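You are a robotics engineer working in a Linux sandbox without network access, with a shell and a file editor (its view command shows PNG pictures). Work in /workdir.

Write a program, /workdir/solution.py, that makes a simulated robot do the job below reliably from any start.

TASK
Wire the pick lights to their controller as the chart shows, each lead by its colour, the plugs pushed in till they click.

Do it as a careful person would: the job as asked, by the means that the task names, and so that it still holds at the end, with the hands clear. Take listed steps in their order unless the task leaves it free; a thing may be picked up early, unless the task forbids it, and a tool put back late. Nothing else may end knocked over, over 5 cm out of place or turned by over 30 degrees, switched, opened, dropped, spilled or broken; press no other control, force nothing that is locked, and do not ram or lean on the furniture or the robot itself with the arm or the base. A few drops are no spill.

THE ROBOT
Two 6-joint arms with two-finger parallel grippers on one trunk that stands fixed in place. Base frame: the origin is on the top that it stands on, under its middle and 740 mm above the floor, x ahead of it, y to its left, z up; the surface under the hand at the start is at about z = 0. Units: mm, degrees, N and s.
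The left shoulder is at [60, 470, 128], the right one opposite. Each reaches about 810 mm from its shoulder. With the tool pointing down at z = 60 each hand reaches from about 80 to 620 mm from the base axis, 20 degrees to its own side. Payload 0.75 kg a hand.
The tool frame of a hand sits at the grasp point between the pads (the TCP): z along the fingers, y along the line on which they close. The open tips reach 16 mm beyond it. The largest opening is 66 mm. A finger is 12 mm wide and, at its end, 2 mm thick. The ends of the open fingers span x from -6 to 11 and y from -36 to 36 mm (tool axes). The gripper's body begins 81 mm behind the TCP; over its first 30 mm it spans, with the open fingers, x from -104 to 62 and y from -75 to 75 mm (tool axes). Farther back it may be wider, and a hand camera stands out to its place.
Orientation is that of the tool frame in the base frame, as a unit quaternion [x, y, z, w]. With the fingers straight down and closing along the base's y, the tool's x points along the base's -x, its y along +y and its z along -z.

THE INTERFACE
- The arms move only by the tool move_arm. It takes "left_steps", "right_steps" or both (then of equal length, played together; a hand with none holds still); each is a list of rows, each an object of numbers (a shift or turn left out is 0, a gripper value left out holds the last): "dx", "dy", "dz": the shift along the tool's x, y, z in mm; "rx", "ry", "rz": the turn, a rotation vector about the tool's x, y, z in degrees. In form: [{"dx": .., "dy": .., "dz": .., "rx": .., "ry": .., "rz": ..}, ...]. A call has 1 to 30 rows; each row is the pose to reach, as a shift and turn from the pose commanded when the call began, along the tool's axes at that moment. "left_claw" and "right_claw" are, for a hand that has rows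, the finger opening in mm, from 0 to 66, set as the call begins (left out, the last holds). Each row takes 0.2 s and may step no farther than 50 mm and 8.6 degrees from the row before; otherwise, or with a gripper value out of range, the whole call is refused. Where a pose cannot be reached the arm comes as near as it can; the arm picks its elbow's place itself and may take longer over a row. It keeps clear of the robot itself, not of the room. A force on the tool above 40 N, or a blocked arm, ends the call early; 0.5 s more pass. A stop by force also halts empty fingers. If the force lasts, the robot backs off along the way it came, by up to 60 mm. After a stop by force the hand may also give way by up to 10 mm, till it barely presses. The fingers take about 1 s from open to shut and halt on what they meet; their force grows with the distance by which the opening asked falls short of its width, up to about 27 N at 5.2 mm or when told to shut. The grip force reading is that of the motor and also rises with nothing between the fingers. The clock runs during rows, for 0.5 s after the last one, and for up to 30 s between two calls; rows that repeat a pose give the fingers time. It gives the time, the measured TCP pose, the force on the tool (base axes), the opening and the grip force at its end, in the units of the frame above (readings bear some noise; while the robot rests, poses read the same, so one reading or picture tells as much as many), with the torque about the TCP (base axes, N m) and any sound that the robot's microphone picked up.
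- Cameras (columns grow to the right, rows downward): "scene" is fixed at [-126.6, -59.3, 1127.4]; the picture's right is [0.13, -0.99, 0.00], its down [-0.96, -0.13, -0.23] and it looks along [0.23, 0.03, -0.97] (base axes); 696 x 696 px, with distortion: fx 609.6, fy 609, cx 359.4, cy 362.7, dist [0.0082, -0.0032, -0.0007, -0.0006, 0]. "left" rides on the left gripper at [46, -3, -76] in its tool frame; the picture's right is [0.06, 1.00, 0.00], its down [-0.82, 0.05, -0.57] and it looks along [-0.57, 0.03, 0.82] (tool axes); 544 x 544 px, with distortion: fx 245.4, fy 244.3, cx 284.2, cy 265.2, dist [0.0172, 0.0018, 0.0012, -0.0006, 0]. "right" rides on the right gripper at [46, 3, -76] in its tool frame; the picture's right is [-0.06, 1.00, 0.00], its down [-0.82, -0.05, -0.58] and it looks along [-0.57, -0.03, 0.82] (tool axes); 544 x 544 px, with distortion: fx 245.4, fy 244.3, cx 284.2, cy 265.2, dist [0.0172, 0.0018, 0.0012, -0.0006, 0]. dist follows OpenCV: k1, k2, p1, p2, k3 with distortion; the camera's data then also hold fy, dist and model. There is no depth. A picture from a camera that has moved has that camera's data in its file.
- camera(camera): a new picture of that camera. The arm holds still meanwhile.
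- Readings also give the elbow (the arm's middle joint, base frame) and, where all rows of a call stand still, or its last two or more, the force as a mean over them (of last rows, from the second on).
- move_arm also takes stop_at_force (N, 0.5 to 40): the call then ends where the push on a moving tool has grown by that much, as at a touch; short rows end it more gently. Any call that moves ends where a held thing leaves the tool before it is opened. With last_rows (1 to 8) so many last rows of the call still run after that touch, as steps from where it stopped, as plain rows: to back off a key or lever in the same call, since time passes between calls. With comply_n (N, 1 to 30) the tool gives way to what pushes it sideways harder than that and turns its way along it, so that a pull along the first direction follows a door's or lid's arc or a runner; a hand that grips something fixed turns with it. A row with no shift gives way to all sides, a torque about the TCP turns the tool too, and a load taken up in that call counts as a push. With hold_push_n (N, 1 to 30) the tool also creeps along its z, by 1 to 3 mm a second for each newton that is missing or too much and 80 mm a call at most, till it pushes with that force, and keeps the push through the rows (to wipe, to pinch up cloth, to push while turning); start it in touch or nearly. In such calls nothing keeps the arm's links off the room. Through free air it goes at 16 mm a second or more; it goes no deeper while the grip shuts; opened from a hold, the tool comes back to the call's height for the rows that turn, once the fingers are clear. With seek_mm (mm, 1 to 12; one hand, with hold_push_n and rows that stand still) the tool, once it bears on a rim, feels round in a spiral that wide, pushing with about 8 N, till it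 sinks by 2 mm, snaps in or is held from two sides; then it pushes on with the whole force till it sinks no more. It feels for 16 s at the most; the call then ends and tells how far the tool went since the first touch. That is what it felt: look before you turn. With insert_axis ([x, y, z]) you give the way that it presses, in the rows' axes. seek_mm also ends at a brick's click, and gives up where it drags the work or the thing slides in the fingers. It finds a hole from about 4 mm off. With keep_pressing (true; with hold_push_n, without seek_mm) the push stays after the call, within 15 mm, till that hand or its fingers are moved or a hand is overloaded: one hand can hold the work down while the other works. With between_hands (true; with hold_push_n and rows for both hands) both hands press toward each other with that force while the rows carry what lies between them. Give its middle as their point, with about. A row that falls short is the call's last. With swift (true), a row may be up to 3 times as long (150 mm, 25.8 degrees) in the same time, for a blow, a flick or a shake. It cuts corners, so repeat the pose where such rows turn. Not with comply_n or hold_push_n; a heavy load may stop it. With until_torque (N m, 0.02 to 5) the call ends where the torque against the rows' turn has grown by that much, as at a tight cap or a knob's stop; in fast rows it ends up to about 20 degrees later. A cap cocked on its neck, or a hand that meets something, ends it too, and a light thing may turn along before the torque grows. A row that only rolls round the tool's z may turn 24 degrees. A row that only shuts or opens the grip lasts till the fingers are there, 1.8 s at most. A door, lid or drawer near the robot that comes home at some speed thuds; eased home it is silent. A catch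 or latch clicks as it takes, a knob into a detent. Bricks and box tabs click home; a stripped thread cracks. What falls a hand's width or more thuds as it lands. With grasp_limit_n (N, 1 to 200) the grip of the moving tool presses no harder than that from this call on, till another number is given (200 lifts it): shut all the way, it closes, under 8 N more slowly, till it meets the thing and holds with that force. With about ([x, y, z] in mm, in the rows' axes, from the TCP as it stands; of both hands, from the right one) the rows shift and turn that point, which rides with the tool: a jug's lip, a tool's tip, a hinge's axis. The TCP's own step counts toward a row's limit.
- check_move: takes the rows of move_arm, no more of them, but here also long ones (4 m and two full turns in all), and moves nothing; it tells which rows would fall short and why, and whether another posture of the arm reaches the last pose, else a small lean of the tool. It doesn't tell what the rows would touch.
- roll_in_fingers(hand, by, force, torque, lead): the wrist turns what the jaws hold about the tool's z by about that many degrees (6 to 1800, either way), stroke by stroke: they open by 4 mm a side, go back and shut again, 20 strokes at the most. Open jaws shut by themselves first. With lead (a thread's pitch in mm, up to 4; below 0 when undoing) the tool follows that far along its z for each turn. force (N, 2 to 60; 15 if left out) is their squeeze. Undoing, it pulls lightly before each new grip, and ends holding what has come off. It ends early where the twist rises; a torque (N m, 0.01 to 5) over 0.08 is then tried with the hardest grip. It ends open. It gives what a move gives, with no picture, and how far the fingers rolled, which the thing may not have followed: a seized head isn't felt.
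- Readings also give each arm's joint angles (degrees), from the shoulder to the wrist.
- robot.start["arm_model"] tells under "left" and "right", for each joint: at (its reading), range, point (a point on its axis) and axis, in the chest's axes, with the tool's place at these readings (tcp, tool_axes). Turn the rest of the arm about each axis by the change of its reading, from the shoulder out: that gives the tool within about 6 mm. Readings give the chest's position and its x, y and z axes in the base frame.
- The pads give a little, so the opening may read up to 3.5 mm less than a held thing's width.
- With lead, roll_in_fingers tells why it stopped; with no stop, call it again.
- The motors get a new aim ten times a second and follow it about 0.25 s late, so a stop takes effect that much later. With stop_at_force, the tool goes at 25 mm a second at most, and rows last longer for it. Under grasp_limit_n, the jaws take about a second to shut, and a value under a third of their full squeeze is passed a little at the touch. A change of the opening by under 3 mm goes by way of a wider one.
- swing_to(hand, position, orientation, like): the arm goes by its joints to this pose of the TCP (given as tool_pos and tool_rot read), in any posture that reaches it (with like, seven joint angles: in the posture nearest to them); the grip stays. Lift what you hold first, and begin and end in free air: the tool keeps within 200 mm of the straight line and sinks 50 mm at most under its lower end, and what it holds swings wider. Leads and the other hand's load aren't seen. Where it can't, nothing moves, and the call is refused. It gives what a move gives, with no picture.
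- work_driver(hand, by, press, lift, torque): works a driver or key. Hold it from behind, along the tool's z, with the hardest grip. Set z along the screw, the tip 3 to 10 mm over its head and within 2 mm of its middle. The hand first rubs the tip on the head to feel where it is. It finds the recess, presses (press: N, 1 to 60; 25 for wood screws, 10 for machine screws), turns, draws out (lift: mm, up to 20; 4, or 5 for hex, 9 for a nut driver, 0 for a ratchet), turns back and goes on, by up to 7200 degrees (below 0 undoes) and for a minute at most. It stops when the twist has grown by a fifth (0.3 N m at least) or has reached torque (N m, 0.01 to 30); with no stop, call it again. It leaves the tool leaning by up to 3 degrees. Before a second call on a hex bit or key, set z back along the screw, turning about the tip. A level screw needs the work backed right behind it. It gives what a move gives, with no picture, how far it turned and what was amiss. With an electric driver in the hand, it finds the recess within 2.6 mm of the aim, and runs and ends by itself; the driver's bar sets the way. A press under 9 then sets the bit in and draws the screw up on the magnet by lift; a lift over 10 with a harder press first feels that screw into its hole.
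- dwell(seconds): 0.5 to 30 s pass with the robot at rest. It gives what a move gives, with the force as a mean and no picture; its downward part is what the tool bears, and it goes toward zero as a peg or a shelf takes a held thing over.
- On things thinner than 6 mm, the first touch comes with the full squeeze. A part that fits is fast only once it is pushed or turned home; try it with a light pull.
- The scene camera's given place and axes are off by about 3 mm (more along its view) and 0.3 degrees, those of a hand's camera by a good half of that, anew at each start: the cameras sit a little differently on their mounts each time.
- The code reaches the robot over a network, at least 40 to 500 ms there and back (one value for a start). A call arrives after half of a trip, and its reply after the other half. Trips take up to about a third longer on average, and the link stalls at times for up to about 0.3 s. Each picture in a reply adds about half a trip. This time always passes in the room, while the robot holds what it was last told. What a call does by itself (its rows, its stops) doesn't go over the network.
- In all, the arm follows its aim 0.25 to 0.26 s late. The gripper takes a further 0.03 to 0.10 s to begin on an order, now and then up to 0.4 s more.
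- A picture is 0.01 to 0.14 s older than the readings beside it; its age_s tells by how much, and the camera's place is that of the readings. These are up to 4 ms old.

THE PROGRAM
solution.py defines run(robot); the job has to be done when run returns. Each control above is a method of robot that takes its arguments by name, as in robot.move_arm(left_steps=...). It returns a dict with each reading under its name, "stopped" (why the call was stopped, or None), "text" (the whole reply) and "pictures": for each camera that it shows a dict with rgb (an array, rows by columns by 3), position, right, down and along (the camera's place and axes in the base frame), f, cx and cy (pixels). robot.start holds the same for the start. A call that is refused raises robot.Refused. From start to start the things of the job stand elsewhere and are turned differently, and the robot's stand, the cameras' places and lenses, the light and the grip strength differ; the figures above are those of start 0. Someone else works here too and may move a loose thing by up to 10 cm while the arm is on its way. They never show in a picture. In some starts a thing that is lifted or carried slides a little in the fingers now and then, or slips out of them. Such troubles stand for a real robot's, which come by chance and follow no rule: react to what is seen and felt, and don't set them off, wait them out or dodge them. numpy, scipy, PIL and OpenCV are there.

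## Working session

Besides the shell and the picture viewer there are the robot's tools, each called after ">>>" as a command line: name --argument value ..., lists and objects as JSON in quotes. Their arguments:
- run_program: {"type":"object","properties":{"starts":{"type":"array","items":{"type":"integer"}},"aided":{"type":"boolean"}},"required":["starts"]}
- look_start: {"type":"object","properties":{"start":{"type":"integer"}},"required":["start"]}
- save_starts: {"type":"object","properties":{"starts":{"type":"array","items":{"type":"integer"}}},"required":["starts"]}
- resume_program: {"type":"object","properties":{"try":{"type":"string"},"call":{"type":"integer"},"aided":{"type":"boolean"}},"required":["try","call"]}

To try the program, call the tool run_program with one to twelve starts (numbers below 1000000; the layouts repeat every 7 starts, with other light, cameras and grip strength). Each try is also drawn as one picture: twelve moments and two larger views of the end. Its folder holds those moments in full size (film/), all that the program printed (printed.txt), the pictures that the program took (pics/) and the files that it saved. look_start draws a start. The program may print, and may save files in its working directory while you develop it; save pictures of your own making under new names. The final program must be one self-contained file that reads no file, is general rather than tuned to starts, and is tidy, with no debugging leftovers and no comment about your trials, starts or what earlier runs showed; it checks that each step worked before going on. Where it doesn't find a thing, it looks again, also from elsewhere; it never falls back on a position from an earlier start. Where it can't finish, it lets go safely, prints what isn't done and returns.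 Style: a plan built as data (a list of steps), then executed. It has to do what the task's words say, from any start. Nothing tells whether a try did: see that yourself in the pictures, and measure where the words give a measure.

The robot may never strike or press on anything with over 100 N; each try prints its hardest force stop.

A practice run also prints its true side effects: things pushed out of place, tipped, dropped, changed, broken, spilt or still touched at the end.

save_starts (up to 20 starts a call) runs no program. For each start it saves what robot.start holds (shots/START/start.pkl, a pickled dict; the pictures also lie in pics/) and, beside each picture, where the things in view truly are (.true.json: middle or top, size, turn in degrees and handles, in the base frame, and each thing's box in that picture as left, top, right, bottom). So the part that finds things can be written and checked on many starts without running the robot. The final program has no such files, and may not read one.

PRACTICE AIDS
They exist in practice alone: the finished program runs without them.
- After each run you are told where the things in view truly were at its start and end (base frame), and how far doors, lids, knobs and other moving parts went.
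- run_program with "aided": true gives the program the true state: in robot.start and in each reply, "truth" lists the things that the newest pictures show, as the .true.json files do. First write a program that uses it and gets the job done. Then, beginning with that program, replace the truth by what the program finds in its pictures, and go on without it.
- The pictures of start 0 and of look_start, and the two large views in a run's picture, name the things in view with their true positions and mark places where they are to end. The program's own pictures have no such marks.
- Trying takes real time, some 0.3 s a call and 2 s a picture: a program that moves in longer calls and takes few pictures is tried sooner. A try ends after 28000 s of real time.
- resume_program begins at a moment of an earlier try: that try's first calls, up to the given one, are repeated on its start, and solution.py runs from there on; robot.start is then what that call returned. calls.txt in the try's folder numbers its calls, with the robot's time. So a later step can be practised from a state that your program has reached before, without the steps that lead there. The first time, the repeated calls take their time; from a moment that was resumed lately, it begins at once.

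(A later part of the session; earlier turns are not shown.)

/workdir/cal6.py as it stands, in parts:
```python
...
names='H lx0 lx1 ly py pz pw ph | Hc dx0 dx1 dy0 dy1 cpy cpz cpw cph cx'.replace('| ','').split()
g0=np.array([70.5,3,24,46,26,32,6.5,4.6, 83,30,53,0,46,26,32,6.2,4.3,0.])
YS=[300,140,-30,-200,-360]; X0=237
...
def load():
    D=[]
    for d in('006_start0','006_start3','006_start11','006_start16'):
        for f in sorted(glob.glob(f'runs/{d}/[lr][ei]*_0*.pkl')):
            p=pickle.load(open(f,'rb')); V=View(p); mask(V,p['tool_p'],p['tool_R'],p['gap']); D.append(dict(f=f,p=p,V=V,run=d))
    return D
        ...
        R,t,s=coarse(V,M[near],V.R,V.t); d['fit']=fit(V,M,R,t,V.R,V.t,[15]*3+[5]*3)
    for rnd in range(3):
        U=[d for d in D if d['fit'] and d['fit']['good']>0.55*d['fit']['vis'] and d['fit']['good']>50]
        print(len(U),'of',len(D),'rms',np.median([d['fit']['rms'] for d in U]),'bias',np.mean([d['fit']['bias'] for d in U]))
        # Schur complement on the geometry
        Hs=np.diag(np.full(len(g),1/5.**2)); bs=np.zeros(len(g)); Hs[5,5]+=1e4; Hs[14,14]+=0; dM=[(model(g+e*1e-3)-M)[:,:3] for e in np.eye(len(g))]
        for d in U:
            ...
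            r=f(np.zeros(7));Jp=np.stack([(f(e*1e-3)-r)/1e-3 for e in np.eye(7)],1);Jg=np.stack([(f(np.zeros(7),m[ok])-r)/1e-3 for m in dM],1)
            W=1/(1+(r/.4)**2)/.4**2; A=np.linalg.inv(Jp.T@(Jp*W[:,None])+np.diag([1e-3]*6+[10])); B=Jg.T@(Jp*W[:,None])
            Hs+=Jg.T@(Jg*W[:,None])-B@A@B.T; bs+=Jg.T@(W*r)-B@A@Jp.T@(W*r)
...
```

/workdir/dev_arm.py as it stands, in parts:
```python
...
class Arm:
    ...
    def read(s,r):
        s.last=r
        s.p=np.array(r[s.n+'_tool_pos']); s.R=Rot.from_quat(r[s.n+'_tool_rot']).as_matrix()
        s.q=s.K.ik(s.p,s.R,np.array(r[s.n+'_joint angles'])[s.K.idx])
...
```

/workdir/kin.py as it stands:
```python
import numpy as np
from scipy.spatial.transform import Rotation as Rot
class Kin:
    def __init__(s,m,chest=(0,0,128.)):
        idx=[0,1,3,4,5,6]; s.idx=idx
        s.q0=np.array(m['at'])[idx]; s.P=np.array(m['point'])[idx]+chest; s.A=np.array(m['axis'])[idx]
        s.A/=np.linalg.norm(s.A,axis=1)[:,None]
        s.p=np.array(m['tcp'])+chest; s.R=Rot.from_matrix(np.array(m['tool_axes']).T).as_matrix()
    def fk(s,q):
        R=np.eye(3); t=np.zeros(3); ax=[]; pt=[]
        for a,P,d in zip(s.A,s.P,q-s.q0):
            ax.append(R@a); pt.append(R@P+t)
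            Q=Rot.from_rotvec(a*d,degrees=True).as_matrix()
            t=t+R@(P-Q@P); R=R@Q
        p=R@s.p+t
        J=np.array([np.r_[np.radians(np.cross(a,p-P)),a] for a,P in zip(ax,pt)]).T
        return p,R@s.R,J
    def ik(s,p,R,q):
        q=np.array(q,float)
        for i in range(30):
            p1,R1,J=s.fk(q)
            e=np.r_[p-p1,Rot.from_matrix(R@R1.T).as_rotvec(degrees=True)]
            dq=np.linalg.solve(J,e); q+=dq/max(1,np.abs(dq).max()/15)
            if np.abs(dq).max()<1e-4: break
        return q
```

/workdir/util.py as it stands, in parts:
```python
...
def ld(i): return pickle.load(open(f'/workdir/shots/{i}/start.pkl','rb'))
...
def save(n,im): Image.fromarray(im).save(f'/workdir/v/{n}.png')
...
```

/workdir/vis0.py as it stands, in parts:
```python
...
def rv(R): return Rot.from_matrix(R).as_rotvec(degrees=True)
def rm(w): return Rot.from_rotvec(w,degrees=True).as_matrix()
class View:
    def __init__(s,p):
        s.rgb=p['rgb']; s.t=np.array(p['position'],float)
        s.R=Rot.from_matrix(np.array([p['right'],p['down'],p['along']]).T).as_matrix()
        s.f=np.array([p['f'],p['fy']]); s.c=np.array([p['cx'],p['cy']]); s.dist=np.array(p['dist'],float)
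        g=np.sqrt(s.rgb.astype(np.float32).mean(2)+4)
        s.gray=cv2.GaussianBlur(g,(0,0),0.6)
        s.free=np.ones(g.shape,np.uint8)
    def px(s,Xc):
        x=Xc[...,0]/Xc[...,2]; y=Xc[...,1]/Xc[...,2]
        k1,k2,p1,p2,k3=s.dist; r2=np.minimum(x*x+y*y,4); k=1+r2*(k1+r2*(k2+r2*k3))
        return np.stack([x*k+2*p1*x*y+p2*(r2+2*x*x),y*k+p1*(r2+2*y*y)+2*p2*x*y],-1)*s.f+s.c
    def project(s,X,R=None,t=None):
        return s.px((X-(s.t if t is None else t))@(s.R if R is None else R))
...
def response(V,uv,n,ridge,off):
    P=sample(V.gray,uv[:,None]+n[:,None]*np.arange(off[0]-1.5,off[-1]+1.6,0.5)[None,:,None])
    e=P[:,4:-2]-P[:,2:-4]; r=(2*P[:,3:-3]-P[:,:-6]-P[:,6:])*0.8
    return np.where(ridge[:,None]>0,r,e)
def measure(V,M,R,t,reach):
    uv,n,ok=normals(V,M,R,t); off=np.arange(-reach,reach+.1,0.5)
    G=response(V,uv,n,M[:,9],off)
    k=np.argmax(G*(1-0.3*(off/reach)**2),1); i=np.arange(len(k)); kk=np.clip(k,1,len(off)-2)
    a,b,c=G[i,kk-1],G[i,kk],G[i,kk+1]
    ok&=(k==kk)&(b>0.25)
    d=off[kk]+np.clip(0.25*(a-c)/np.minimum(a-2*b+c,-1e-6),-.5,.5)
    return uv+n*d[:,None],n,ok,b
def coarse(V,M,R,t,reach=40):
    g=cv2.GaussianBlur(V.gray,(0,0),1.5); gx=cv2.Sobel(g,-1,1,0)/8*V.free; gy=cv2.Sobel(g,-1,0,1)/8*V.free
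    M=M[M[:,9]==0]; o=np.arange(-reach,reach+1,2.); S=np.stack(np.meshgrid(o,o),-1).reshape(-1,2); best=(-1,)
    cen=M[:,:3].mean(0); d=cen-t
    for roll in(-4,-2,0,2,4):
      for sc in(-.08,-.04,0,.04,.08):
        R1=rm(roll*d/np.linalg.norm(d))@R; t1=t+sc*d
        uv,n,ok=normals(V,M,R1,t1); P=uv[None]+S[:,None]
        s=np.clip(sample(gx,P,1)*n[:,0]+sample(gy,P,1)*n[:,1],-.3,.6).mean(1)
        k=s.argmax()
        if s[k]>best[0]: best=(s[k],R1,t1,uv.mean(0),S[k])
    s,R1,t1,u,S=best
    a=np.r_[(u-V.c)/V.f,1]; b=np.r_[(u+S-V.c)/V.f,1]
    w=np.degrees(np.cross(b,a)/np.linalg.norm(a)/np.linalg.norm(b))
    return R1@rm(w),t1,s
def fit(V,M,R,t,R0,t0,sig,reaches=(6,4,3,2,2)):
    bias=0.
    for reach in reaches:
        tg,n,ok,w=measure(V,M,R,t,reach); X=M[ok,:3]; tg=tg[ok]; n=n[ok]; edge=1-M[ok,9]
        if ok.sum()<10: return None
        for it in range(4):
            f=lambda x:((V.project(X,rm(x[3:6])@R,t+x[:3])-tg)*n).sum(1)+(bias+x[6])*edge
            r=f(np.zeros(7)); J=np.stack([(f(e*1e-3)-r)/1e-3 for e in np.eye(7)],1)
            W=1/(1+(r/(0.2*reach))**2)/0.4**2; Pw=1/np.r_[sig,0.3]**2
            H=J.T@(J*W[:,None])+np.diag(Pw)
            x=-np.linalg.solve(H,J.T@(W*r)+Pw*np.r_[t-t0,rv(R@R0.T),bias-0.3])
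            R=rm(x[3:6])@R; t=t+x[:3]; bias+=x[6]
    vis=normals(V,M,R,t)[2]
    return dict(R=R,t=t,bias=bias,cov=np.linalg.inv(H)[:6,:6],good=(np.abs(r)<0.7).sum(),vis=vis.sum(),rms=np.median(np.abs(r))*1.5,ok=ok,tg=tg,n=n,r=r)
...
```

View /workdir/v/s.png

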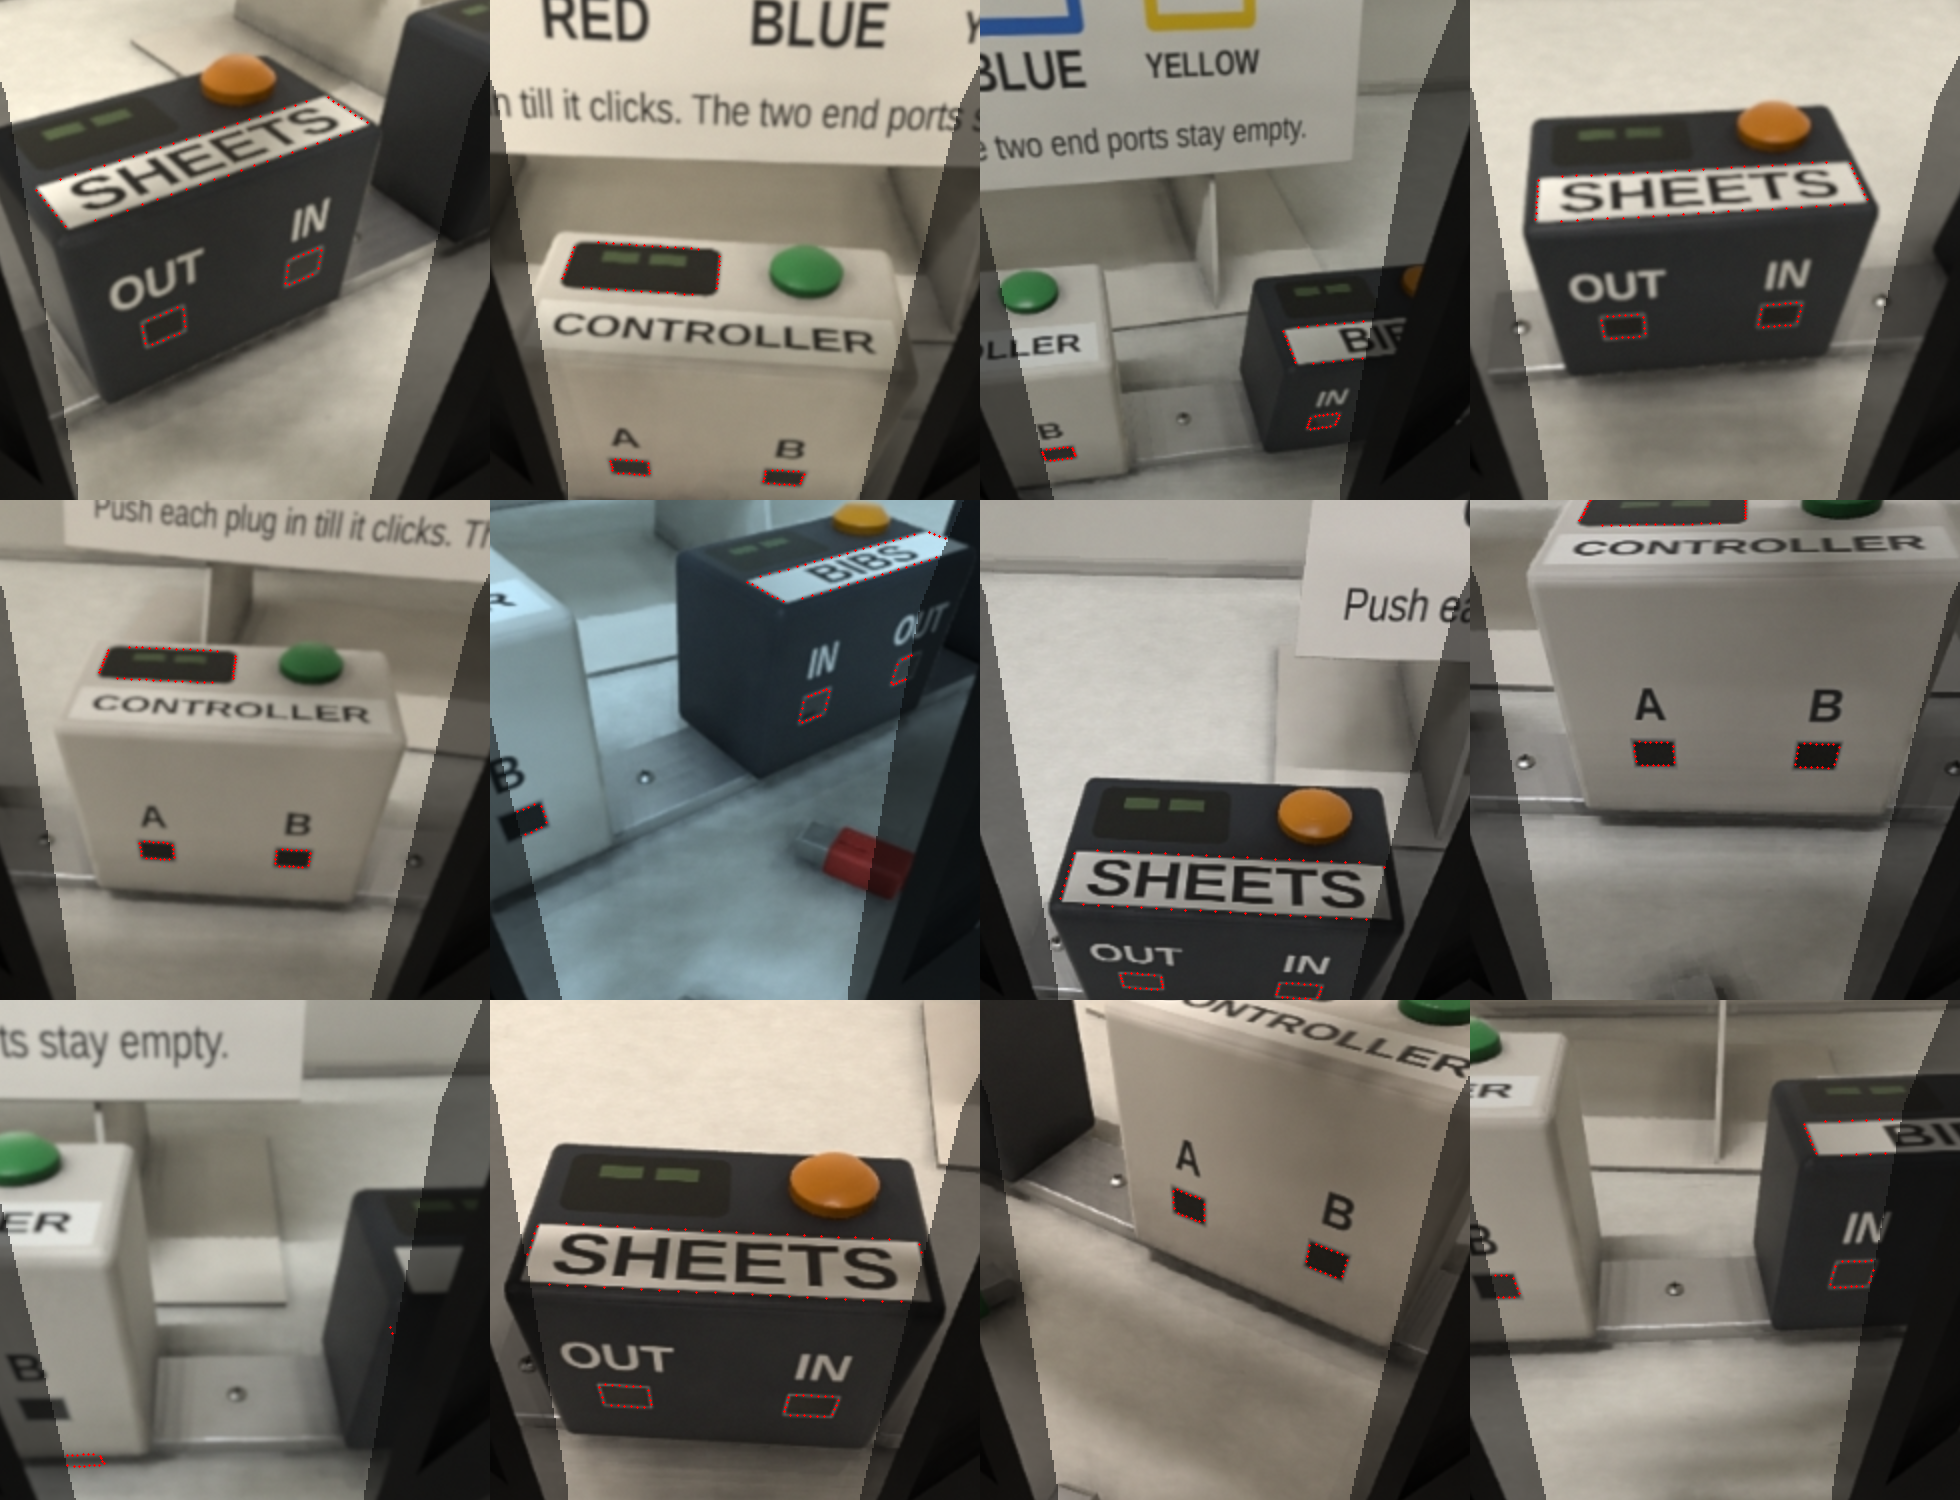

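```bash
cd /workdir; sed -i 's/for rnd in range(3):/for rnd in range(7):/' cal6.py; python3 cal6.py | tail -2; cat > cal7.py <<'E'
from cal6 import *
from kin import Kin
D=load(); g,F=pickle.load(open('fits.pkl','rb'))
for run in('006_start0','006_start11'):
  m,_=pickle.load(open(f'runs/{run}/log.pkl','rb'))
  for h in('left','right'):
    K=Kin(m[h]); print(run,h)
    for d,f in zip(D,F):
        if d['run']!=run or d['p']['hand']!=h or not f or f['good']<0.7*f['vis'] or f['good']<70: continue
        V=d['V'];p=d['p'];dR=f['R']@V.R.T; tp=f['t']+dR@(p['tool_p']-V.t)
        e=np.r_[tp-p['tool_p'],rv(dR)]; J=K.fk(p['q'])[2]
        print(p['tool_p'].round(),'%4.0f'%np.degrees(np.arctan2(-p['tool_R'][1,0],-p['tool_R'][0,0])),e.round(1),np.linalg.solve(J,e).round(1),np.sign(p['e']).astype(int),np.sqrt(np.diag(f['cov']))[[0,4]])
E
python3 cal7.py
```

```text
124 of 144 rms 0.11610120472188548 bias 0.10460992326236615
H=67.91(0.04) lx0=3.62(0.09) lx1=23.85(0.06) ly=45.29(0.03) py=25.99(0.02) pz=32.00(0.01) pw=6.82(0.01) ph=4.93(0.01) Hc=81.09(0.12) dx0=29.30(0.15) dx1=52.69(0.09) dy0=0.10(0.03) dy1=46.09(0.05) cpy=25.99(0.03) cpz=32.08(0.13) cpw=6.47(0.03) cph=4.43(0.03) cx=-0.02(0.11)
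006_start0 left
[160. 302.  70.]    0 [-2.7 -2.2  2.8 -1.5 -0.1 -0.1] [ 0.3 -1.3  0.4  0.8 -0.5 -0.2] [ 1  1  1  1 -1  1] [1.1  0.51]
[170. 350.  56.]  -36 [-0.2 -1.3  1.8 -1.6 -1.1 -0.1] [ 0.  -1.7  0.7  0.3 -0.9 -0.3] [-1 -1  1  1  1 -1] [0.69 0.23]
[171. 318. 102.]  -14 [-1.5 -1.4  2.1 -1.6 -0.7 -0.2] [ 0.2 -1.5  0.6  0.5 -0.8 -0.2] [ 1 -1 -1  1  1  1] [1.18 0.38]
[145. 141.  57.]   -0 [-4.3 -2.8  2.8 -1.7  0.2 -0.1] [ 0.5 -1.   0.6  0.6 -1.3  0.1] [ 1  1 -1 -1  1  1] [1.07 0.57]
[198. 139.  64.]    0 [-3.5 -2.5  2.1 -1.6 -0.4 -0. ] [ 0.5 -1.   0.9  0.3 -1.6  0.4] [-1  1 -1  1  1 -1] [0.63 0.31]
[137. 139. 126.]   -0 [-3.2 -2.6  2.4 -1.7 -0.  -0. ] [ 0.4 -0.9  0.6  0.5 -1.4  0.1] [ 1 -1 -1  1  1  1] [1.62 0.48]
[170.  22.  92.]   20 [-5.1 -3.5  1.5 -1.6 -0.5 -0.2] [ 0.8 -0.8  1.  -0.1 -1.9  0.6] [ 1  1 -1 -1  1  1] [0.5  0.23]
[202. -68.  56.]   35 [-5.1 -4.4  1.9 -1.7 -0.4 -0.2] [ 0.6 -1.   1.5  0.  -2.2  0.4] [-1  1 -1 -1  1  1] [0.2  0.12]
[185. -30. 117.]    0 [-5.1 -2.9  1.3 -1.7 -0.9 -0.3] [ 0.8 -1.2  1.9 -0.5 -2.5  0.5] [ 1 -1  1  1  1 -1] [0.76 0.28]
[192.  18.  98.]  -38 [-2.3 -2.5  2.3 -1.8 -0.5 -0.1] [ 0.4 -1.   1.2  0.  -2.   0.2] [-1 -1  1 -1 -1 -1] [0.37 0.16]
[134.  16. 135.]  -35 [-4.1 -2.6  1.7 -1.7 -0.4 -0.3] [ 0.7 -0.9  1.  -0.3 -1.9  0.6] [ 1 -1  1 -1  1  1] [0.5  0.17]
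[139. -77.  70.]   33 [-5.7 -4.2  1.9 -1.7 -0.1 -0.2] [ 0.6 -0.8  1.2  0.1 -2.1  0.4] [-1  1 -1  1  1  1] [0.3  0.15]
[197. -29.  94.]    1 [-4.4 -3.2  2.  -1.6 -0.7 -0.1] [ 0.6 -1.   1.4 -0.2 -2.1  0.5] [-1 -1  1  1 -1 -1] [0.52 0.23]
[139.  34.  72.]    9 [-5.3 -3.8  1.9 -1.6 -0.3  0. ] [ 0.8 -0.6  0.6 -0.1 -1.6  0.9] [ 1 -1  1 -1 -1  1] [0.31 0.19]
[177. 140.  65.]    0 [-3.5 -2.6  2.2 -1.6 -0.3 -0. ] [ 0.5 -0.9  0.8  0.3 -1.5  0.4] [-1 -1  1  1 -1 -1] [0.87 0.42]
[142. 219.  60.]   -0 [-4.  -2.2  2.7 -1.8 -0.2 -0.2] [ 0.7 -1.3  0.8  0.4 -1.2  0.3] [ 1 -1  1 -1  1  1] [0.43 0.26]
[134. 298.  60.]    0 [-4.  -3.1  4.  -1.7  0.7 -0. ] [ 0.2 -1.3  0.   1.5 -0.1 -0.7] [-1 -1  1 -1  1  1] [1.21 0.61]
006_start0 right
[ 171. -350.   72.]   41 [ 9.9 -6.1 -2.3 -3.4 -2.8  3.8] [ 1.2  1.4 -0.3 -4.9 -0.4 -0.2] [-1  1  1  1 -1 -1] [0.49 0.18]
[ 157. -350.   66.]   16 [10.1 -6.2 -2.  -3.4 -2.5  3.8] [ 0.8  1.6 -0.5 -4.7 -0.  -0.7] [ 1 -1  1  1  1  1] [1.21 0.57]
[ 193. -351.   94.]   -1 [ 8.6 -6.7 -2.2 -3.8 -1.9  3.6] [ 1.2  1.6 -0.6 -4.5  0.1 -0.5] [-1  1 -1  1  1  1] [0.68 0.26]
[ 173. -200.   55.]    0 [ 7.9 -3.5 -3.3 -2.5 -2.9  4.3] [ 0.8  1.1 -0.5 -4.5  0.6 -0.8] [ 1  1 -1  1 -1  1] [0.71 0.42]
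[ 175. -265.   68.]   41 [ 9.6 -4.3 -2.9 -2.8 -3.2  4.1] [ 0.8  1.1 -0.4 -4.9  0.1 -0.5] [-1 -1  1  1  1 -1] [0.26 0.13]
[174. -29.  71.]   -0 [ 6.4 -2.2 -4.4 -2.3 -4.   3.2] [ 1.1  1.  -0.7 -4.7  1.  -0.4] [ 1  1 -1 -1 -1 -1] [0.3  0.19]
[151. -29. 106.]    0 [ 6.8 -2.8 -5.9 -2.3 -3.9  3. ] [ 1.   1.1 -0.8 -4.6  1.1 -0.6] [ 1 -1 -1  1  1  1] [0.6  0.25]
[169. -29.  65.]   -0 [ 6.3 -1.9 -4.6 -2.3 -3.9  3.3] [ 1.1  1.1 -0.8 -4.7  1.  -0.5] [ 1  1  1 -1 -1  1] [0.26 0.17]
[178. -32. 129.]    0 [ 6.8 -0.9 -3.3 -2.3 -4.1  2.7] [ 1.1  1.  -0.5 -4.6  0.8 -0.7] [ 1 -1  1 -1  1  1] [0.46 0.17]
[ 166. -164.   49.]  -24 [ 7.  -2.5 -3.6 -2.5 -2.9  4.1] [ 0.9  1.2 -0.8 -4.4  1.  -0.6] [-1 -1  1 -1 -1  1] [0.64 0.33]
[ 174. -351.  122.]    0 [10.4 -6.6 -2.2 -3.9 -2.3  3. ] [ 1.   1.7 -0.6 -4.5  0.  -0.7] [-1 -1 -1 -1  1 -1] [0.96 0.31]
006_start11 left
[154. 304.  61.]    0 [ 3.8  4.9 -0.6  0.6  2.2  1.5] [-3.4  0.8 -0.5  2.   1.3 -3. ] [ 1  1  1  1 -1  1] [0.94 0.48]
[197. 300.  98.]   -0 [ 3.4  3.  -0.6  0.3  2.4  1.3] [-2.7  1.3 -0.9  1.8  1.4 -2.2] [-1  1 -1  1  1 -1] [0.79 0.28]
[182. 347.  60.]  -40 [ 3.2  1.3 -0.8 -0.1  2.4  1.5] [-3.3  1.8 -1.   2.4  0.9 -3.1] [-1 -1  1  1 -1 -1] [0.7  0.27]
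[146. 139.  59.]    0 [ 6.6  7.1 -2.2  1.4  1.4  1.8] [-2.   0.3 -0.   1.5  1.3 -1.2] [ 1  1 -1 -1 -1  1] [0.93 0.53]
[152. 140.  76.]    0 [ 6.2  6.6 -1.1  1.   2.2  1.3] [-2.3  0.2 -0.1  2.1  1.4 -2.1] [-1 -1 -1  1  1 -1] [1.04 0.46]
[142. 121.  60.]   10 [ 6.4  7.  -1.   1.2  2.   1.4] [-2.2  0.1  0.   1.9  1.4 -1.8] [ 1  1 -1  1 -1  1] [1.02 0.49]
[182. 108.  51.]  -39 [ 6.2  4.5 -1.4  0.9  1.8  1.4] [-1.9  0.6 -0.5  1.7  1.4 -1.4] [-1  1 -1 -1  1 -1] [0.28 0.12]
[131. -31.  60.]   -0 [ 7.7  7.6 -1.1  1.2  2.1  0.7] [-1.7 -0.2  0.6  2.   1.1 -1.6] [ 1  1 -1  1  1  1] [0.26 0.17]
[162. -39.  52.]    7 [ 7.6  7.1 -1.4  1.3  2.1  0.9] [-1.7  0.1  0.   1.9  1.5 -1.3] [-1  1 -1 -1  1  1] [0.22 0.14]
[131. -31.  55.]   -0 [ 7.9  7.3 -1.2  1.3  2.   0.8] [-1.7 -0.1  0.4  1.9  1.3 -1.5] [ 1 -1  1 -1 -1 -1] [0.23 0.16]
[145. 166. 124.]  -14 [ 6.4  5.6 -1.3  1.3  2.3  1.3] [-2.6  0.5 -0.4  2.3  1.5 -2.3] [ 1 -1  1 -1  1 -1] [1.22 0.4 ]
[156. 166.  56.]   31 [ 4.9  7.4 -1.1  1.1  1.8  1.4] [-2.1  0.1  0.1  1.7  1.4 -1.7] [-1  1  1  1 -1  1] [0.43 0.19]
[132. 302.  65.]   -2 [ 4.1  4.8 -1.4  0.7  1.9  1.4] [-3.4  0.7 -0.2  1.8  0.9 -2.9] [-1 -1  1  1  1 -1] [1.14 0.56]
006_start11 right
[ 165. -352.   78.]    0 [ 4.3  0.9 -6.  -0.6 -1.6  1.8] [ 1.1  1.1  0.6 -1.8 -2.3  0.1] [ 1  1  1  1 -1  1] [1.   0.45]
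[ 138. -294.   66.]  -32 [ 3.1  2.9 -6.9 -0.2 -1.5  1.8] [ 1.   1.5  0.4 -1.8 -2.3  0.2] [ 1  1 -1  1 -1  1] [0.89 0.35]
[ 147. -330.   61.]  -11 [ 3.7  2.  -5.7 -0.4 -1.3  1.9] [ 0.8  1.4  0.4 -1.5 -2.2 -0.2] [-1 -1  1  1  1 -1] [0.95 0.45]
[ 185. -201.   70.]    0 [ 2.6  2.5 -6.9 -0.  -1.2  2.2] [ 0.5  1.   0.3 -1.3 -1.9 -1. ] [-1  1 -1  1  1 -1] [0.71 0.35]
[ 144. -200.   72.]    0 [ 2.4  3.5 -6.3  0.1 -1.1  2.1] [ 0.5  1.1  0.2 -1.2 -1.8 -1. ] [ 1 -1  1  1 -1  1] [1.21 0.58]
[ 140. -201.   61.]   -0 [ 2.4  3.4 -5.8  0.1 -0.7  2.1] [ 0.2  1.2 -0.  -0.8 -1.5 -1.4] [-1  1  1  1 -1 -1] [0.99 0.53]
[190.   1.  59.]  -26 [ 0.1  2.9 -8.6  0.1 -2.1  2.1] [ 0.9  0.6  0.6 -2.1 -2.  -0.5] [ 1  1 -1  1  1  1] [0.24 0.14]
[177. -30.  86.]    0 [ 0.3  3.6 -8.8  0.1 -2.4  1.9] [ 1.1  0.8  0.6 -2.4 -2.  -0. ] [ 1 -1  1 -1  1 -1] [0.38 0.21]
[150. -31. 107.]    0 [ 0.3  3.1 -8.6  0.5 -2.1  2.1] [ 0.9  0.4  1.1 -2.1 -2.4 -0.6] [ 1 -1  1  1  1  1] [0.6  0.27]
[179. -12. 126.]   23 [ 0.2  3.2 -9.2  0.5 -2.3  1.7] [ 1.   0.2  1.2 -2.1 -2.5 -0.6] [-1  1 -1  1  1 -1] [0.86 0.31]
[ 150. -199.   64.]    0 [ 1.9  2.6 -6.5  0.3 -1.2  2.4] [ 0.6  0.9  0.4 -1.3 -2.  -1.2] [ 1 -1  1  1 -1  1] [1.   0.53]
[ 151. -312.   92.]  -26 [ 3.3  2.3 -6.3 -0.4 -1.8  1.9] [ 1.3  1.1  0.7 -2.  -2.2  0.4] [ 1 -1 -1 -1  1  1] [1.33 0.43]
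```

```bash
cd /workdir; cat > cal8.py <<'E'
from cal6 import *
from kin import Kin
D=load(); g,F=pickle.load(open('fits.pkl','rb'))
def joints(K,q):
    R=np.eye(3); t=np.zeros(3); pt=[];ax=[]
    for a,P,d in zip(K.A,K.P,q-K.q0):
        pt.append(R@P+t);ax.append(R@a);Q=rm(a*d); t=t+R@(P-Q@P); R=R@Q
    return np.array(pt),np.array(ax),R@K.p+t
def grav(K,q):
    pt,ax,p=joints(K,q)
    ms=[(1,(pt[1]+pt[2])/2,0.8),(2,(pt[2]+pt[4])/2,0.8),(4,(pt[4]+pt[5])/2*0.5+0.5*pt[5],0.9)]
    return np.array([sum(ax[j]@np.cross(c-pt[j],[0,0,-9.81*m])/1000 for l,c,m in ms if l>=j) for j in range(6)])
S={}
for d,f in zip(D,F):
    if not f or f['good']<0.7*f['vis'] or f['good']<70: continue
    key=(d['run'],d['p']['hand'])
    if key not in S: S[key]=(Kin(pickle.load(open(f'runs/{key[0]}/log.pkl','rb'))[0][key[1]]),[])
    S[key][1].append((d,f,grav(S[key][0],d['p']['q'])))
def res(x,key,w,raw=False):
    K,U=S[key];out=[]
    for d,f,gr in U:
        p=d['p'];V=d['V'];dq=x[:6]+np.r_[0,x[6]*gr[1],x[7]*gr[2],0,0,0]+np.sign(p['e'])*x[14:20]
        p0,R0,_=K.fk(p['q']);p1,R1,_=K.fk(p['q']+dq)
        t=p1+R1@(R0.T@(V.t-p0)+x[8:11]); R=R1@rm(x[11:14])@R0.T@V.R
        e=np.r_[f['t']+w-t,rv(f['R']@R.T)]
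        if raw: out.append(np.r_[e[:3]+np.cross(np.radians(e[3:]),p['tool_p']-V.t),e[3:]])
        else: out.append(np.linalg.solve(np.linalg.cholesky(f['cov']*.25+np.diag([.1]*3+[.06]*3)**2),e))
    return np.array(out) if raw else np.r_[np.concatenate(out),x/np.r_[[3]*6,.5,.5,[2]*3,[.2]*3,[.2]*6]]
keys=list(S);n=20
def f(x): return np.concatenate([res(x[3+n*i:3+n*i+n],k,x[:3]) for i,k in enumerate(keys)])
sp=lil_matrix((len(f(np.zeros(3+n*8))),3+n*8));r0=0
for i,k in enumerate(keys):
    m=len(S[k][1])*6+n;sp[r0:r0+m,:3]=1;sp[r0:r0+m,3+n*i:3+n*i+n]=1;r0+=m
from scipy.optimize._numdiff import approx_derivative
r=least_squares(f,np.zeros(3+n*8),jac=lambda x:approx_derivative(f,x,method='2-point',abs_step=1e-4,sparsity=sp).toarray(),loss='soft_l1',max_nfev=12)
print('rail offset',r.x[:3],np.sqrt(np.diag(np.linalg.inv(r.jac.T@r.jac)))[:3],'chi',np.sqrt((r.fun**2).mean()))
for i,k in enumerate(keys):
    x=r.x[3+n*i:3+n*i+n];print(k,'dq',x[:6],'sag',x[6:8],'cam',x[8:14],'play',x[14:],'\n    resid',res(x,k,r.x[:3],True).std(0))
E
time python3 cal8.py
```

```text
rail offset [-0.11 -0.01  0.07] [0.89 0.79 1.33] chi 15.648468396048171
('006_start0', 'left') dq [ 0.23 -0.04 -0.02  0.16 -0.03  0.03] sag [-0.02 -0.06] cam [ 0.04 -0.   -0.    0.06  0.05 -0.03] play [-0.01  0.01  0.03 -0.01 -0.02  0.01] 
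    resid [0.92 0.79 1.36 0.09 0.39 0.09]
('006_start0', 'right') dq [-0.09  0.03  0.02 -0.13  0.01 -0.05] sag [0.11 0.07] cam [-0.02 -0.01  0.    0.05 -0.03 -0.04] play [-0.03 -0.01  0.02 -0.02 -0.01 -0.01] 
    resid [2.06 2.33 1.82 0.9  0.69 0.46]
('006_start3', 'left') dq [-0.04  0.03 -0.01  0.03 -0.06  0.05] sag [ 0.03 -0.04] cam [-0.   -0.    0.02  0.05  0.01 -0.05] play [ 0.01 -0.03  0.02  0.   -0.01  0.01] 
    resid [0.73 0.55 0.97 0.18 0.38 0.16]
('006_start3', 'right') dq [-0.23  0.01  0.05 -0.05 -0.01  0.04] sag [0.03 0.16] cam [-0.03 -0.01  0.01 -0.02 -0.01  0.05] play [-0.05 -0.   -0.02 -0.01  0.01  0.01] 
    resid [0.47 0.89 1.16 0.24 0.14 0.22]
('006_start11', 'left') dq [-0.26  0.    0.05 -0.09  0.04  0.04] sag [0.03 0.16] cam [-0.04  0.02 -0.   -0.03 -0.04 -0.05] play [-0.01 -0.03  0.02 -0.01  0.01 -0.  ] 
    resid [0.41 1.68 0.95 0.33 0.21 0.31]
('006_start11', 'right') dq [ 0.03  0.06 -0.02 -0.02 -0.07 -0.04] sag [ 0.15 -0.08] cam [-0.01  0.01  0.02 -0.03  0.01 -0.05] play [ 0.04  0.    0.   -0.01 -0.02 -0.  ] 
    resid [1.09 0.83 2.4  0.63 0.56 0.19]
('006_start16', 'left') dq [-0.11  0.01  0.02 -0.02  0.   -0.02] sag [0.   0.06] cam [-0.02  0.    0.    0.01  0.02  0.02] play [-0.05 -0.02  0.03 -0.02  0.01 -0.  ] 
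    resid [0.53 1.19 1.13 0.3  0.16 0.26]
('006_start16', 'right') dq [-0.13  0.04  0.01 -0.04 -0.05 -0.  ] sag [0.06 0.03] cam [-0.03  0.    0.02 -0.03  0.01 -0.01] play [ 0.01  0.02 -0.01 -0.04  0.01  0.  ] 
    resid [0.64 0.48 1.22 0.12 0.18 0.11]
real	0m16.271s
user	0m17.192s
sys	0m0.182s
```

```bash
cd /workdir; python3 - <<'E'
s=open('cal8.py').read()
a=s.index('r=least_squares'); b=s.index("print('rail")
s=s[:a]+'''class r: pass
r.x=np.zeros(3+n*8)
for it in range(5):
    r.fun=f(r.x); r.jac=approx_derivative(f,r.x,method='2-point',abs_step=1e-4,sparsity=sp).toarray()
    w=1/np.sqrt(1+(r.fun/2)**2) if it>1 else np.ones(len(r.fun))
    r.x=r.x-np.linalg.lstsq(r.jac*w[:,None],r.fun*w,rcond=None)[0]
'''+s[b:]
open('cal8.py','w').write(s)
E
time python3 cal8.py
```

```text
rail offset [-3.65 -0.89  4.25] [0.12 0.12 0.44] chi 1.774472620858435
('006_start0', 'left') dq [ 0.49 -0.04  0.25  0.48 -1.52  0.09] sag [0.   0.05] cam [ 4.41  1.36 -7.94  0.58 -0.35 -0.01] play [ 0.02 -0.02 -0.03  0.   -0.01  0.02] 
    resid [0.72 0.92 0.51 0.14 0.48 0.09]
('006_start0', 'right') dq [ 1.26  0.7  -0.21 -4.03  0.43 -0.66] sag [-0.02  0.03] cam [ 0.52 -0.51 -2.66  0.53 -0.32  0.01] play [-0.01  0.    0.    0.02 -0.01  0.01] 
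    resid [0.17 0.38 0.13 0.07 0.12 0.07]
('006_start3', 'left') dq [ 0.19  0.07 -0.29  0.   -0.54  1.25] sag [-0.02  0.08] cam [ 2.25 -1.02 -1.38  0.23 -0.02 -0.  ] play [ 0.    0.   -0.    0.03  0.04  0.05] 
    resid [0.36 0.47 0.67 0.15 0.4  0.16]
('006_start3', 'right') dq [-0.48 -0.14 -0.5   1.31  1.72  1.41] sag [-0.    0.04] cam [-2.87 -2.38  1.04 -0.12  0.13  0.03] play [-0.   -0.    0.   -0.   -0.   -0.03] 
    resid [0.48 0.31 0.24 0.1  0.16 0.11]
('006_start11', 'left') dq [-0.89  0.03 -0.25  1.76  1.97 -0.43] sag [ 0.01 -0.07] cam [-3.36  1.54 -1.24  0.01 -0.04 -0.02] play [-0.   -0.02 -0.02 -0.06 -0.02 -0.01] 
    resid [0.39 0.45 0.27 0.09 0.18 0.11]
('006_start11', 'right') dq [ 0.79  0.82 -0.06 -1.23 -1.32 -0.71] sag [-0.05  0.11] cam [ 2.45 -0.49 -1.29 -0.07 -0.56  0.  ] play [-0.   -0.   -0.02  0.06  0.02  0.08] 
    resid [0.39 0.48 0.52 0.14 0.44 0.23]
('006_start16', 'left') dq [-0.7  -0.19 -0.31  1.86  0.98 -1.64] sag [-0.02  0.02] cam [-0.92 -0.07 -1.76  0.05  0.15  0.01] play [-0.    0.03 -0.   -0.02  0.   -0.03] 
    resid [0.37 0.32 0.21 0.1  0.15 0.11]
('006_start16', 'right') dq [ 0.04  0.24 -0.25  0.44  0.62 -0.28] sag [-0.01  0.02] cam [-1.75 -2.04 -0.86 -0.33  0.01  0.02] play [ 0.   -0.01 -0.01 -0.03  0.    0.01] 
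    resid [0.26 0.22 0.25 0.06 0.14 0.08]
real	0m8.768s
user	0m9.245s
sys	0m0.187s
```

```bash
cd /workdir; python3 - <<'E'
s=open('vis0.py').read()
s=s.replace("g=np.sqrt(s.rgb.astype(np.float32).mean(2)+4)","g=((s.rgb.astype(np.float32)/255)**GAMMA).mean(2)")
s=s.replace("class View:","import os\nGAMMA=float(os.environ.get('G',1))\nclass View:")
s=s.replace("    return np.where(ridge[:,None]>0,r,e)","    return np.where(ridge[:,None]>0,r,e)/(P.mean(1)[:,None]+0.05**GAMMA)*5/GAMMA")
s=s.replace("g=cv2.GaussianBlur(V.gray,(0,0),1.5)","g=cv2.GaussianBlur(16*np.sqrt(V.gray**(1/GAMMA)+.016),(0,0),1.5)")
s=s.replace("bias-0.3]","bias]").replace("np.r_[sig,0.3]","np.r_[sig,BS]").replace("def fit(","BS=1.0\ndef fit(")
open('vis0.py','w').write(s)
s=open('cal6.py').read()
s=s.replace("g0=np.array([70.5,3,24,46,26,32,6.5,4.6, 83,30,53,0,46,26,32,6.2,4.3,0.])","g0=np.array([72,3.75,23.75,45,26,36,6.82,4.93, 85.1,29.2,52.8,0,46.1,26,36,6.5,4.5,0.])").replace("X0=237","X0=234").replace("range(7)","range(4)")
s=s.replace("'bias',np.mean([d['fit']['bias'] for d in U]))","'bias',np.array([np.median([d['fit']['bias'] for d in U if d['run']==r and d['p']['hand']==h]) for r in('006_start0','006_start3','006_start11','006_start16') for h in('left','right')]))")
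s=s.replace("Hs[5,5]+=1e4;","Hs[5,5]+=1e6;Hs[3,3]+=1e6;").replace("[1e-3]*6+[10]","[1e-3]*6+[1]")
open('cal6.py','w').write(s)
E
for G in 2.2 1.0; do echo G=$G; G=$G python3 cal6.py | tail -2; done
```

```text
G=2.2
124 of 144 rms 0.1146712932238636 bias [0.06 0.07 0.05 0.04 0.07 0.01 0.1  0.07]
H=71.96(0.04) lx0=3.88(0.09) lx1=23.38(0.05) ly=45.00(0.00) py=26.00(0.01) pz=36.00(0.00) pw=6.82(0.01) ph=4.93(0.01) Hc=85.00(0.12) dx0=29.04(0.15) dx1=53.20(0.10) dy0=-0.19(0.04) dy1=46.40(0.04) cpy=25.99(0.02) cpz=36.10(0.13) cpw=6.83(0.03) cph=4.87(0.04) cx=-0.02(0.11)
G=1.0
124 of 144 rms 0.1114508390500373 bias [-0.21 -0.11 -0.28 -0.2  -0.07 -0.35 -0.03 -0.15]
H=71.90(0.04) lx0=3.88(0.09) lx1=23.41(0.05) ly=45.00(0.00) py=25.97(0.01) pz=36.00(0.00) pw=6.82(0.01) ph=4.91(0.01) Hc=84.98(0.12) dx0=28.98(0.15) dx1=53.15(0.10) dy0=-0.13(0.04) dy1=46.37(0.04) cpy=26.01(0.02) cpz=35.95(0.13) cpw=6.74(0.03) cph=4.75(0.04) cx=0.07(0.11)
```

```bash
cd /workdir; sed -i "s/os.environ.get('G',1)/os.environ.get('G',2.2)/; s/BS=1.0/BS=0.1/" vis0.py; python3 cal6.py >/dev/null; cat > cal9.py <<'E'
from cal6 import *
def line(a,b,nb,n,lo=0.,hi=1.):
    a,b=np.array(a,float),np.array(b,float);return np.array([np.r_[a+t*(b-a),nb,(b-a)/np.linalg.norm(b-a),0] for t in np.linspace(lo,hi,n)])
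def fmodel(g,gap):
    xa,xb,cx,dx,dy=g; A=[xa,0,16];B=[xb,0,16]
    m=np.vstack([line(A,B,[0,-1,0],6,.2,.8),line(B,[cx,0,-40],[0,-1,0],12,.05,.75),line(A,[dx,dy,-25],[.3,0,1],12,.08,.8)])
    m[:,1]+=gap/2; return np.vstack([m,m*[1,-1,1,1,-1,1,1,-1,1,1]])
cams=[]
def tool(p,P,R):
    V=View(p);V.t=R.T@(V.t-P);V.R=R.T@V.R;return V
for d in('006_start0','006_start3','006_start11','006_start16'):
    for h in('left','right'):
        L=[pickle.load(open(f,'rb')) for f in sorted(glob.glob(f'runs/{d}/{h}_*.pkl'))[::3]]
        cams.append([(tool(p,p['tool_p'],p['tool_R']),p['gap']) for p in L])
cams[0]+=[(tool(p,p['tool_p'],p['tool_R']),p['gap']) for p in [pickle.load(open(f'runs/005_start0/left_00{i}.pkl','rb')) for i in(0,1,2)]]
for i in range(1,20):
    if i in(3,11,16): continue
    s=ld(i)
    for h in('left','right'): cams.append([(tool(s['pictures'][h],np.array(s[h+'_tool_pos']),Rot.from_quat(s[h+'_tool_rot']).as_matrix()),s[h+'_finger_gap'])])
g=np.array([5,-5,-28,17,16.]);T=np.zeros((len(cams),3))
for reach in(14,12,9,6,4,3,2,2):
    rows=[];rhs=[];med=[]
    for i,c in enumerate(cams):
        for V,gap in c:
            M=fmodel(g,gap);tg,n,ok,w=measure(V,M,V.R,V.t+T[i],reach)
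            f=lambda x:((V.project(fmodel(g+x[:5],gap)[ok,:3],V.R,V.t+T[i]+x[5:])-tg[ok])*n[ok]).sum(1)
            r=f(np.zeros(8));J=np.stack([(f(e*1e-3)-r)/1e-3 for e in np.eye(8)],1);W=1/np.sqrt(1+(r/(.25*reach))**2)/.4
            A=np.zeros((len(r),5+T.size));A[:,:5]=J[:,:5];A[:,5+3*i:8+3*i]=J[:,5:];rows.append(A*W[:,None]);rhs.append(r*W);med.append(np.median(abs(r)))
    rows.append(np.eye(5+T.size)[5:]/2);rhs.append(T.ravel()/2)
    x=-np.linalg.lstsq(np.vstack(rows),np.concatenate(rhs),rcond=None)[0];g+=x[:5];T+=x[5:].reshape(-1,3)
print(g,np.percentile(med,[50,90,100]));print(T[:8].T);print(T.mean(0),T.std(0))
pickle.dump(T[:8],open('camoff.pkl','wb'))
ims=[]
for i,k in((0,0),(0,-1),(3,2),(20,0)):
    V,gap=cams[i][k];im=cv2.resize(V.rgb,None,fx=2,fy=2)
    for u in V.project(fmodel(g,gap)[:,:3],V.R,V.t+T[i]): cv2.circle(im,tuple((u*2+.5).round().astype(int)),1,(255,0,0),-1)
    ims.append(im[::-1,::-1][250:720,100:1000])
save('s',np.vstack([np.hstack(ims[:2]),np.hstack(ims[2:])]))
E
python3 cal9.py
```

```text
[  9.04  -1.52 -10.99  16.05  22.08] [0.36 1.12 1.61]
[[ 2.13  1.2  -0.44 -0.67 -1.89  0.22  0.2  -1.65]
 [ 2.42 -2.24 -0.35 -0.47  0.45 -1.63 -1.42 -1.88]
 [-5.06 -1.2   0.56  1.18 -1.66  2.97 -1.68  2.12]]
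[ 0.   -0.25 -0.5 ] [1.27 1.11 1.91]
```

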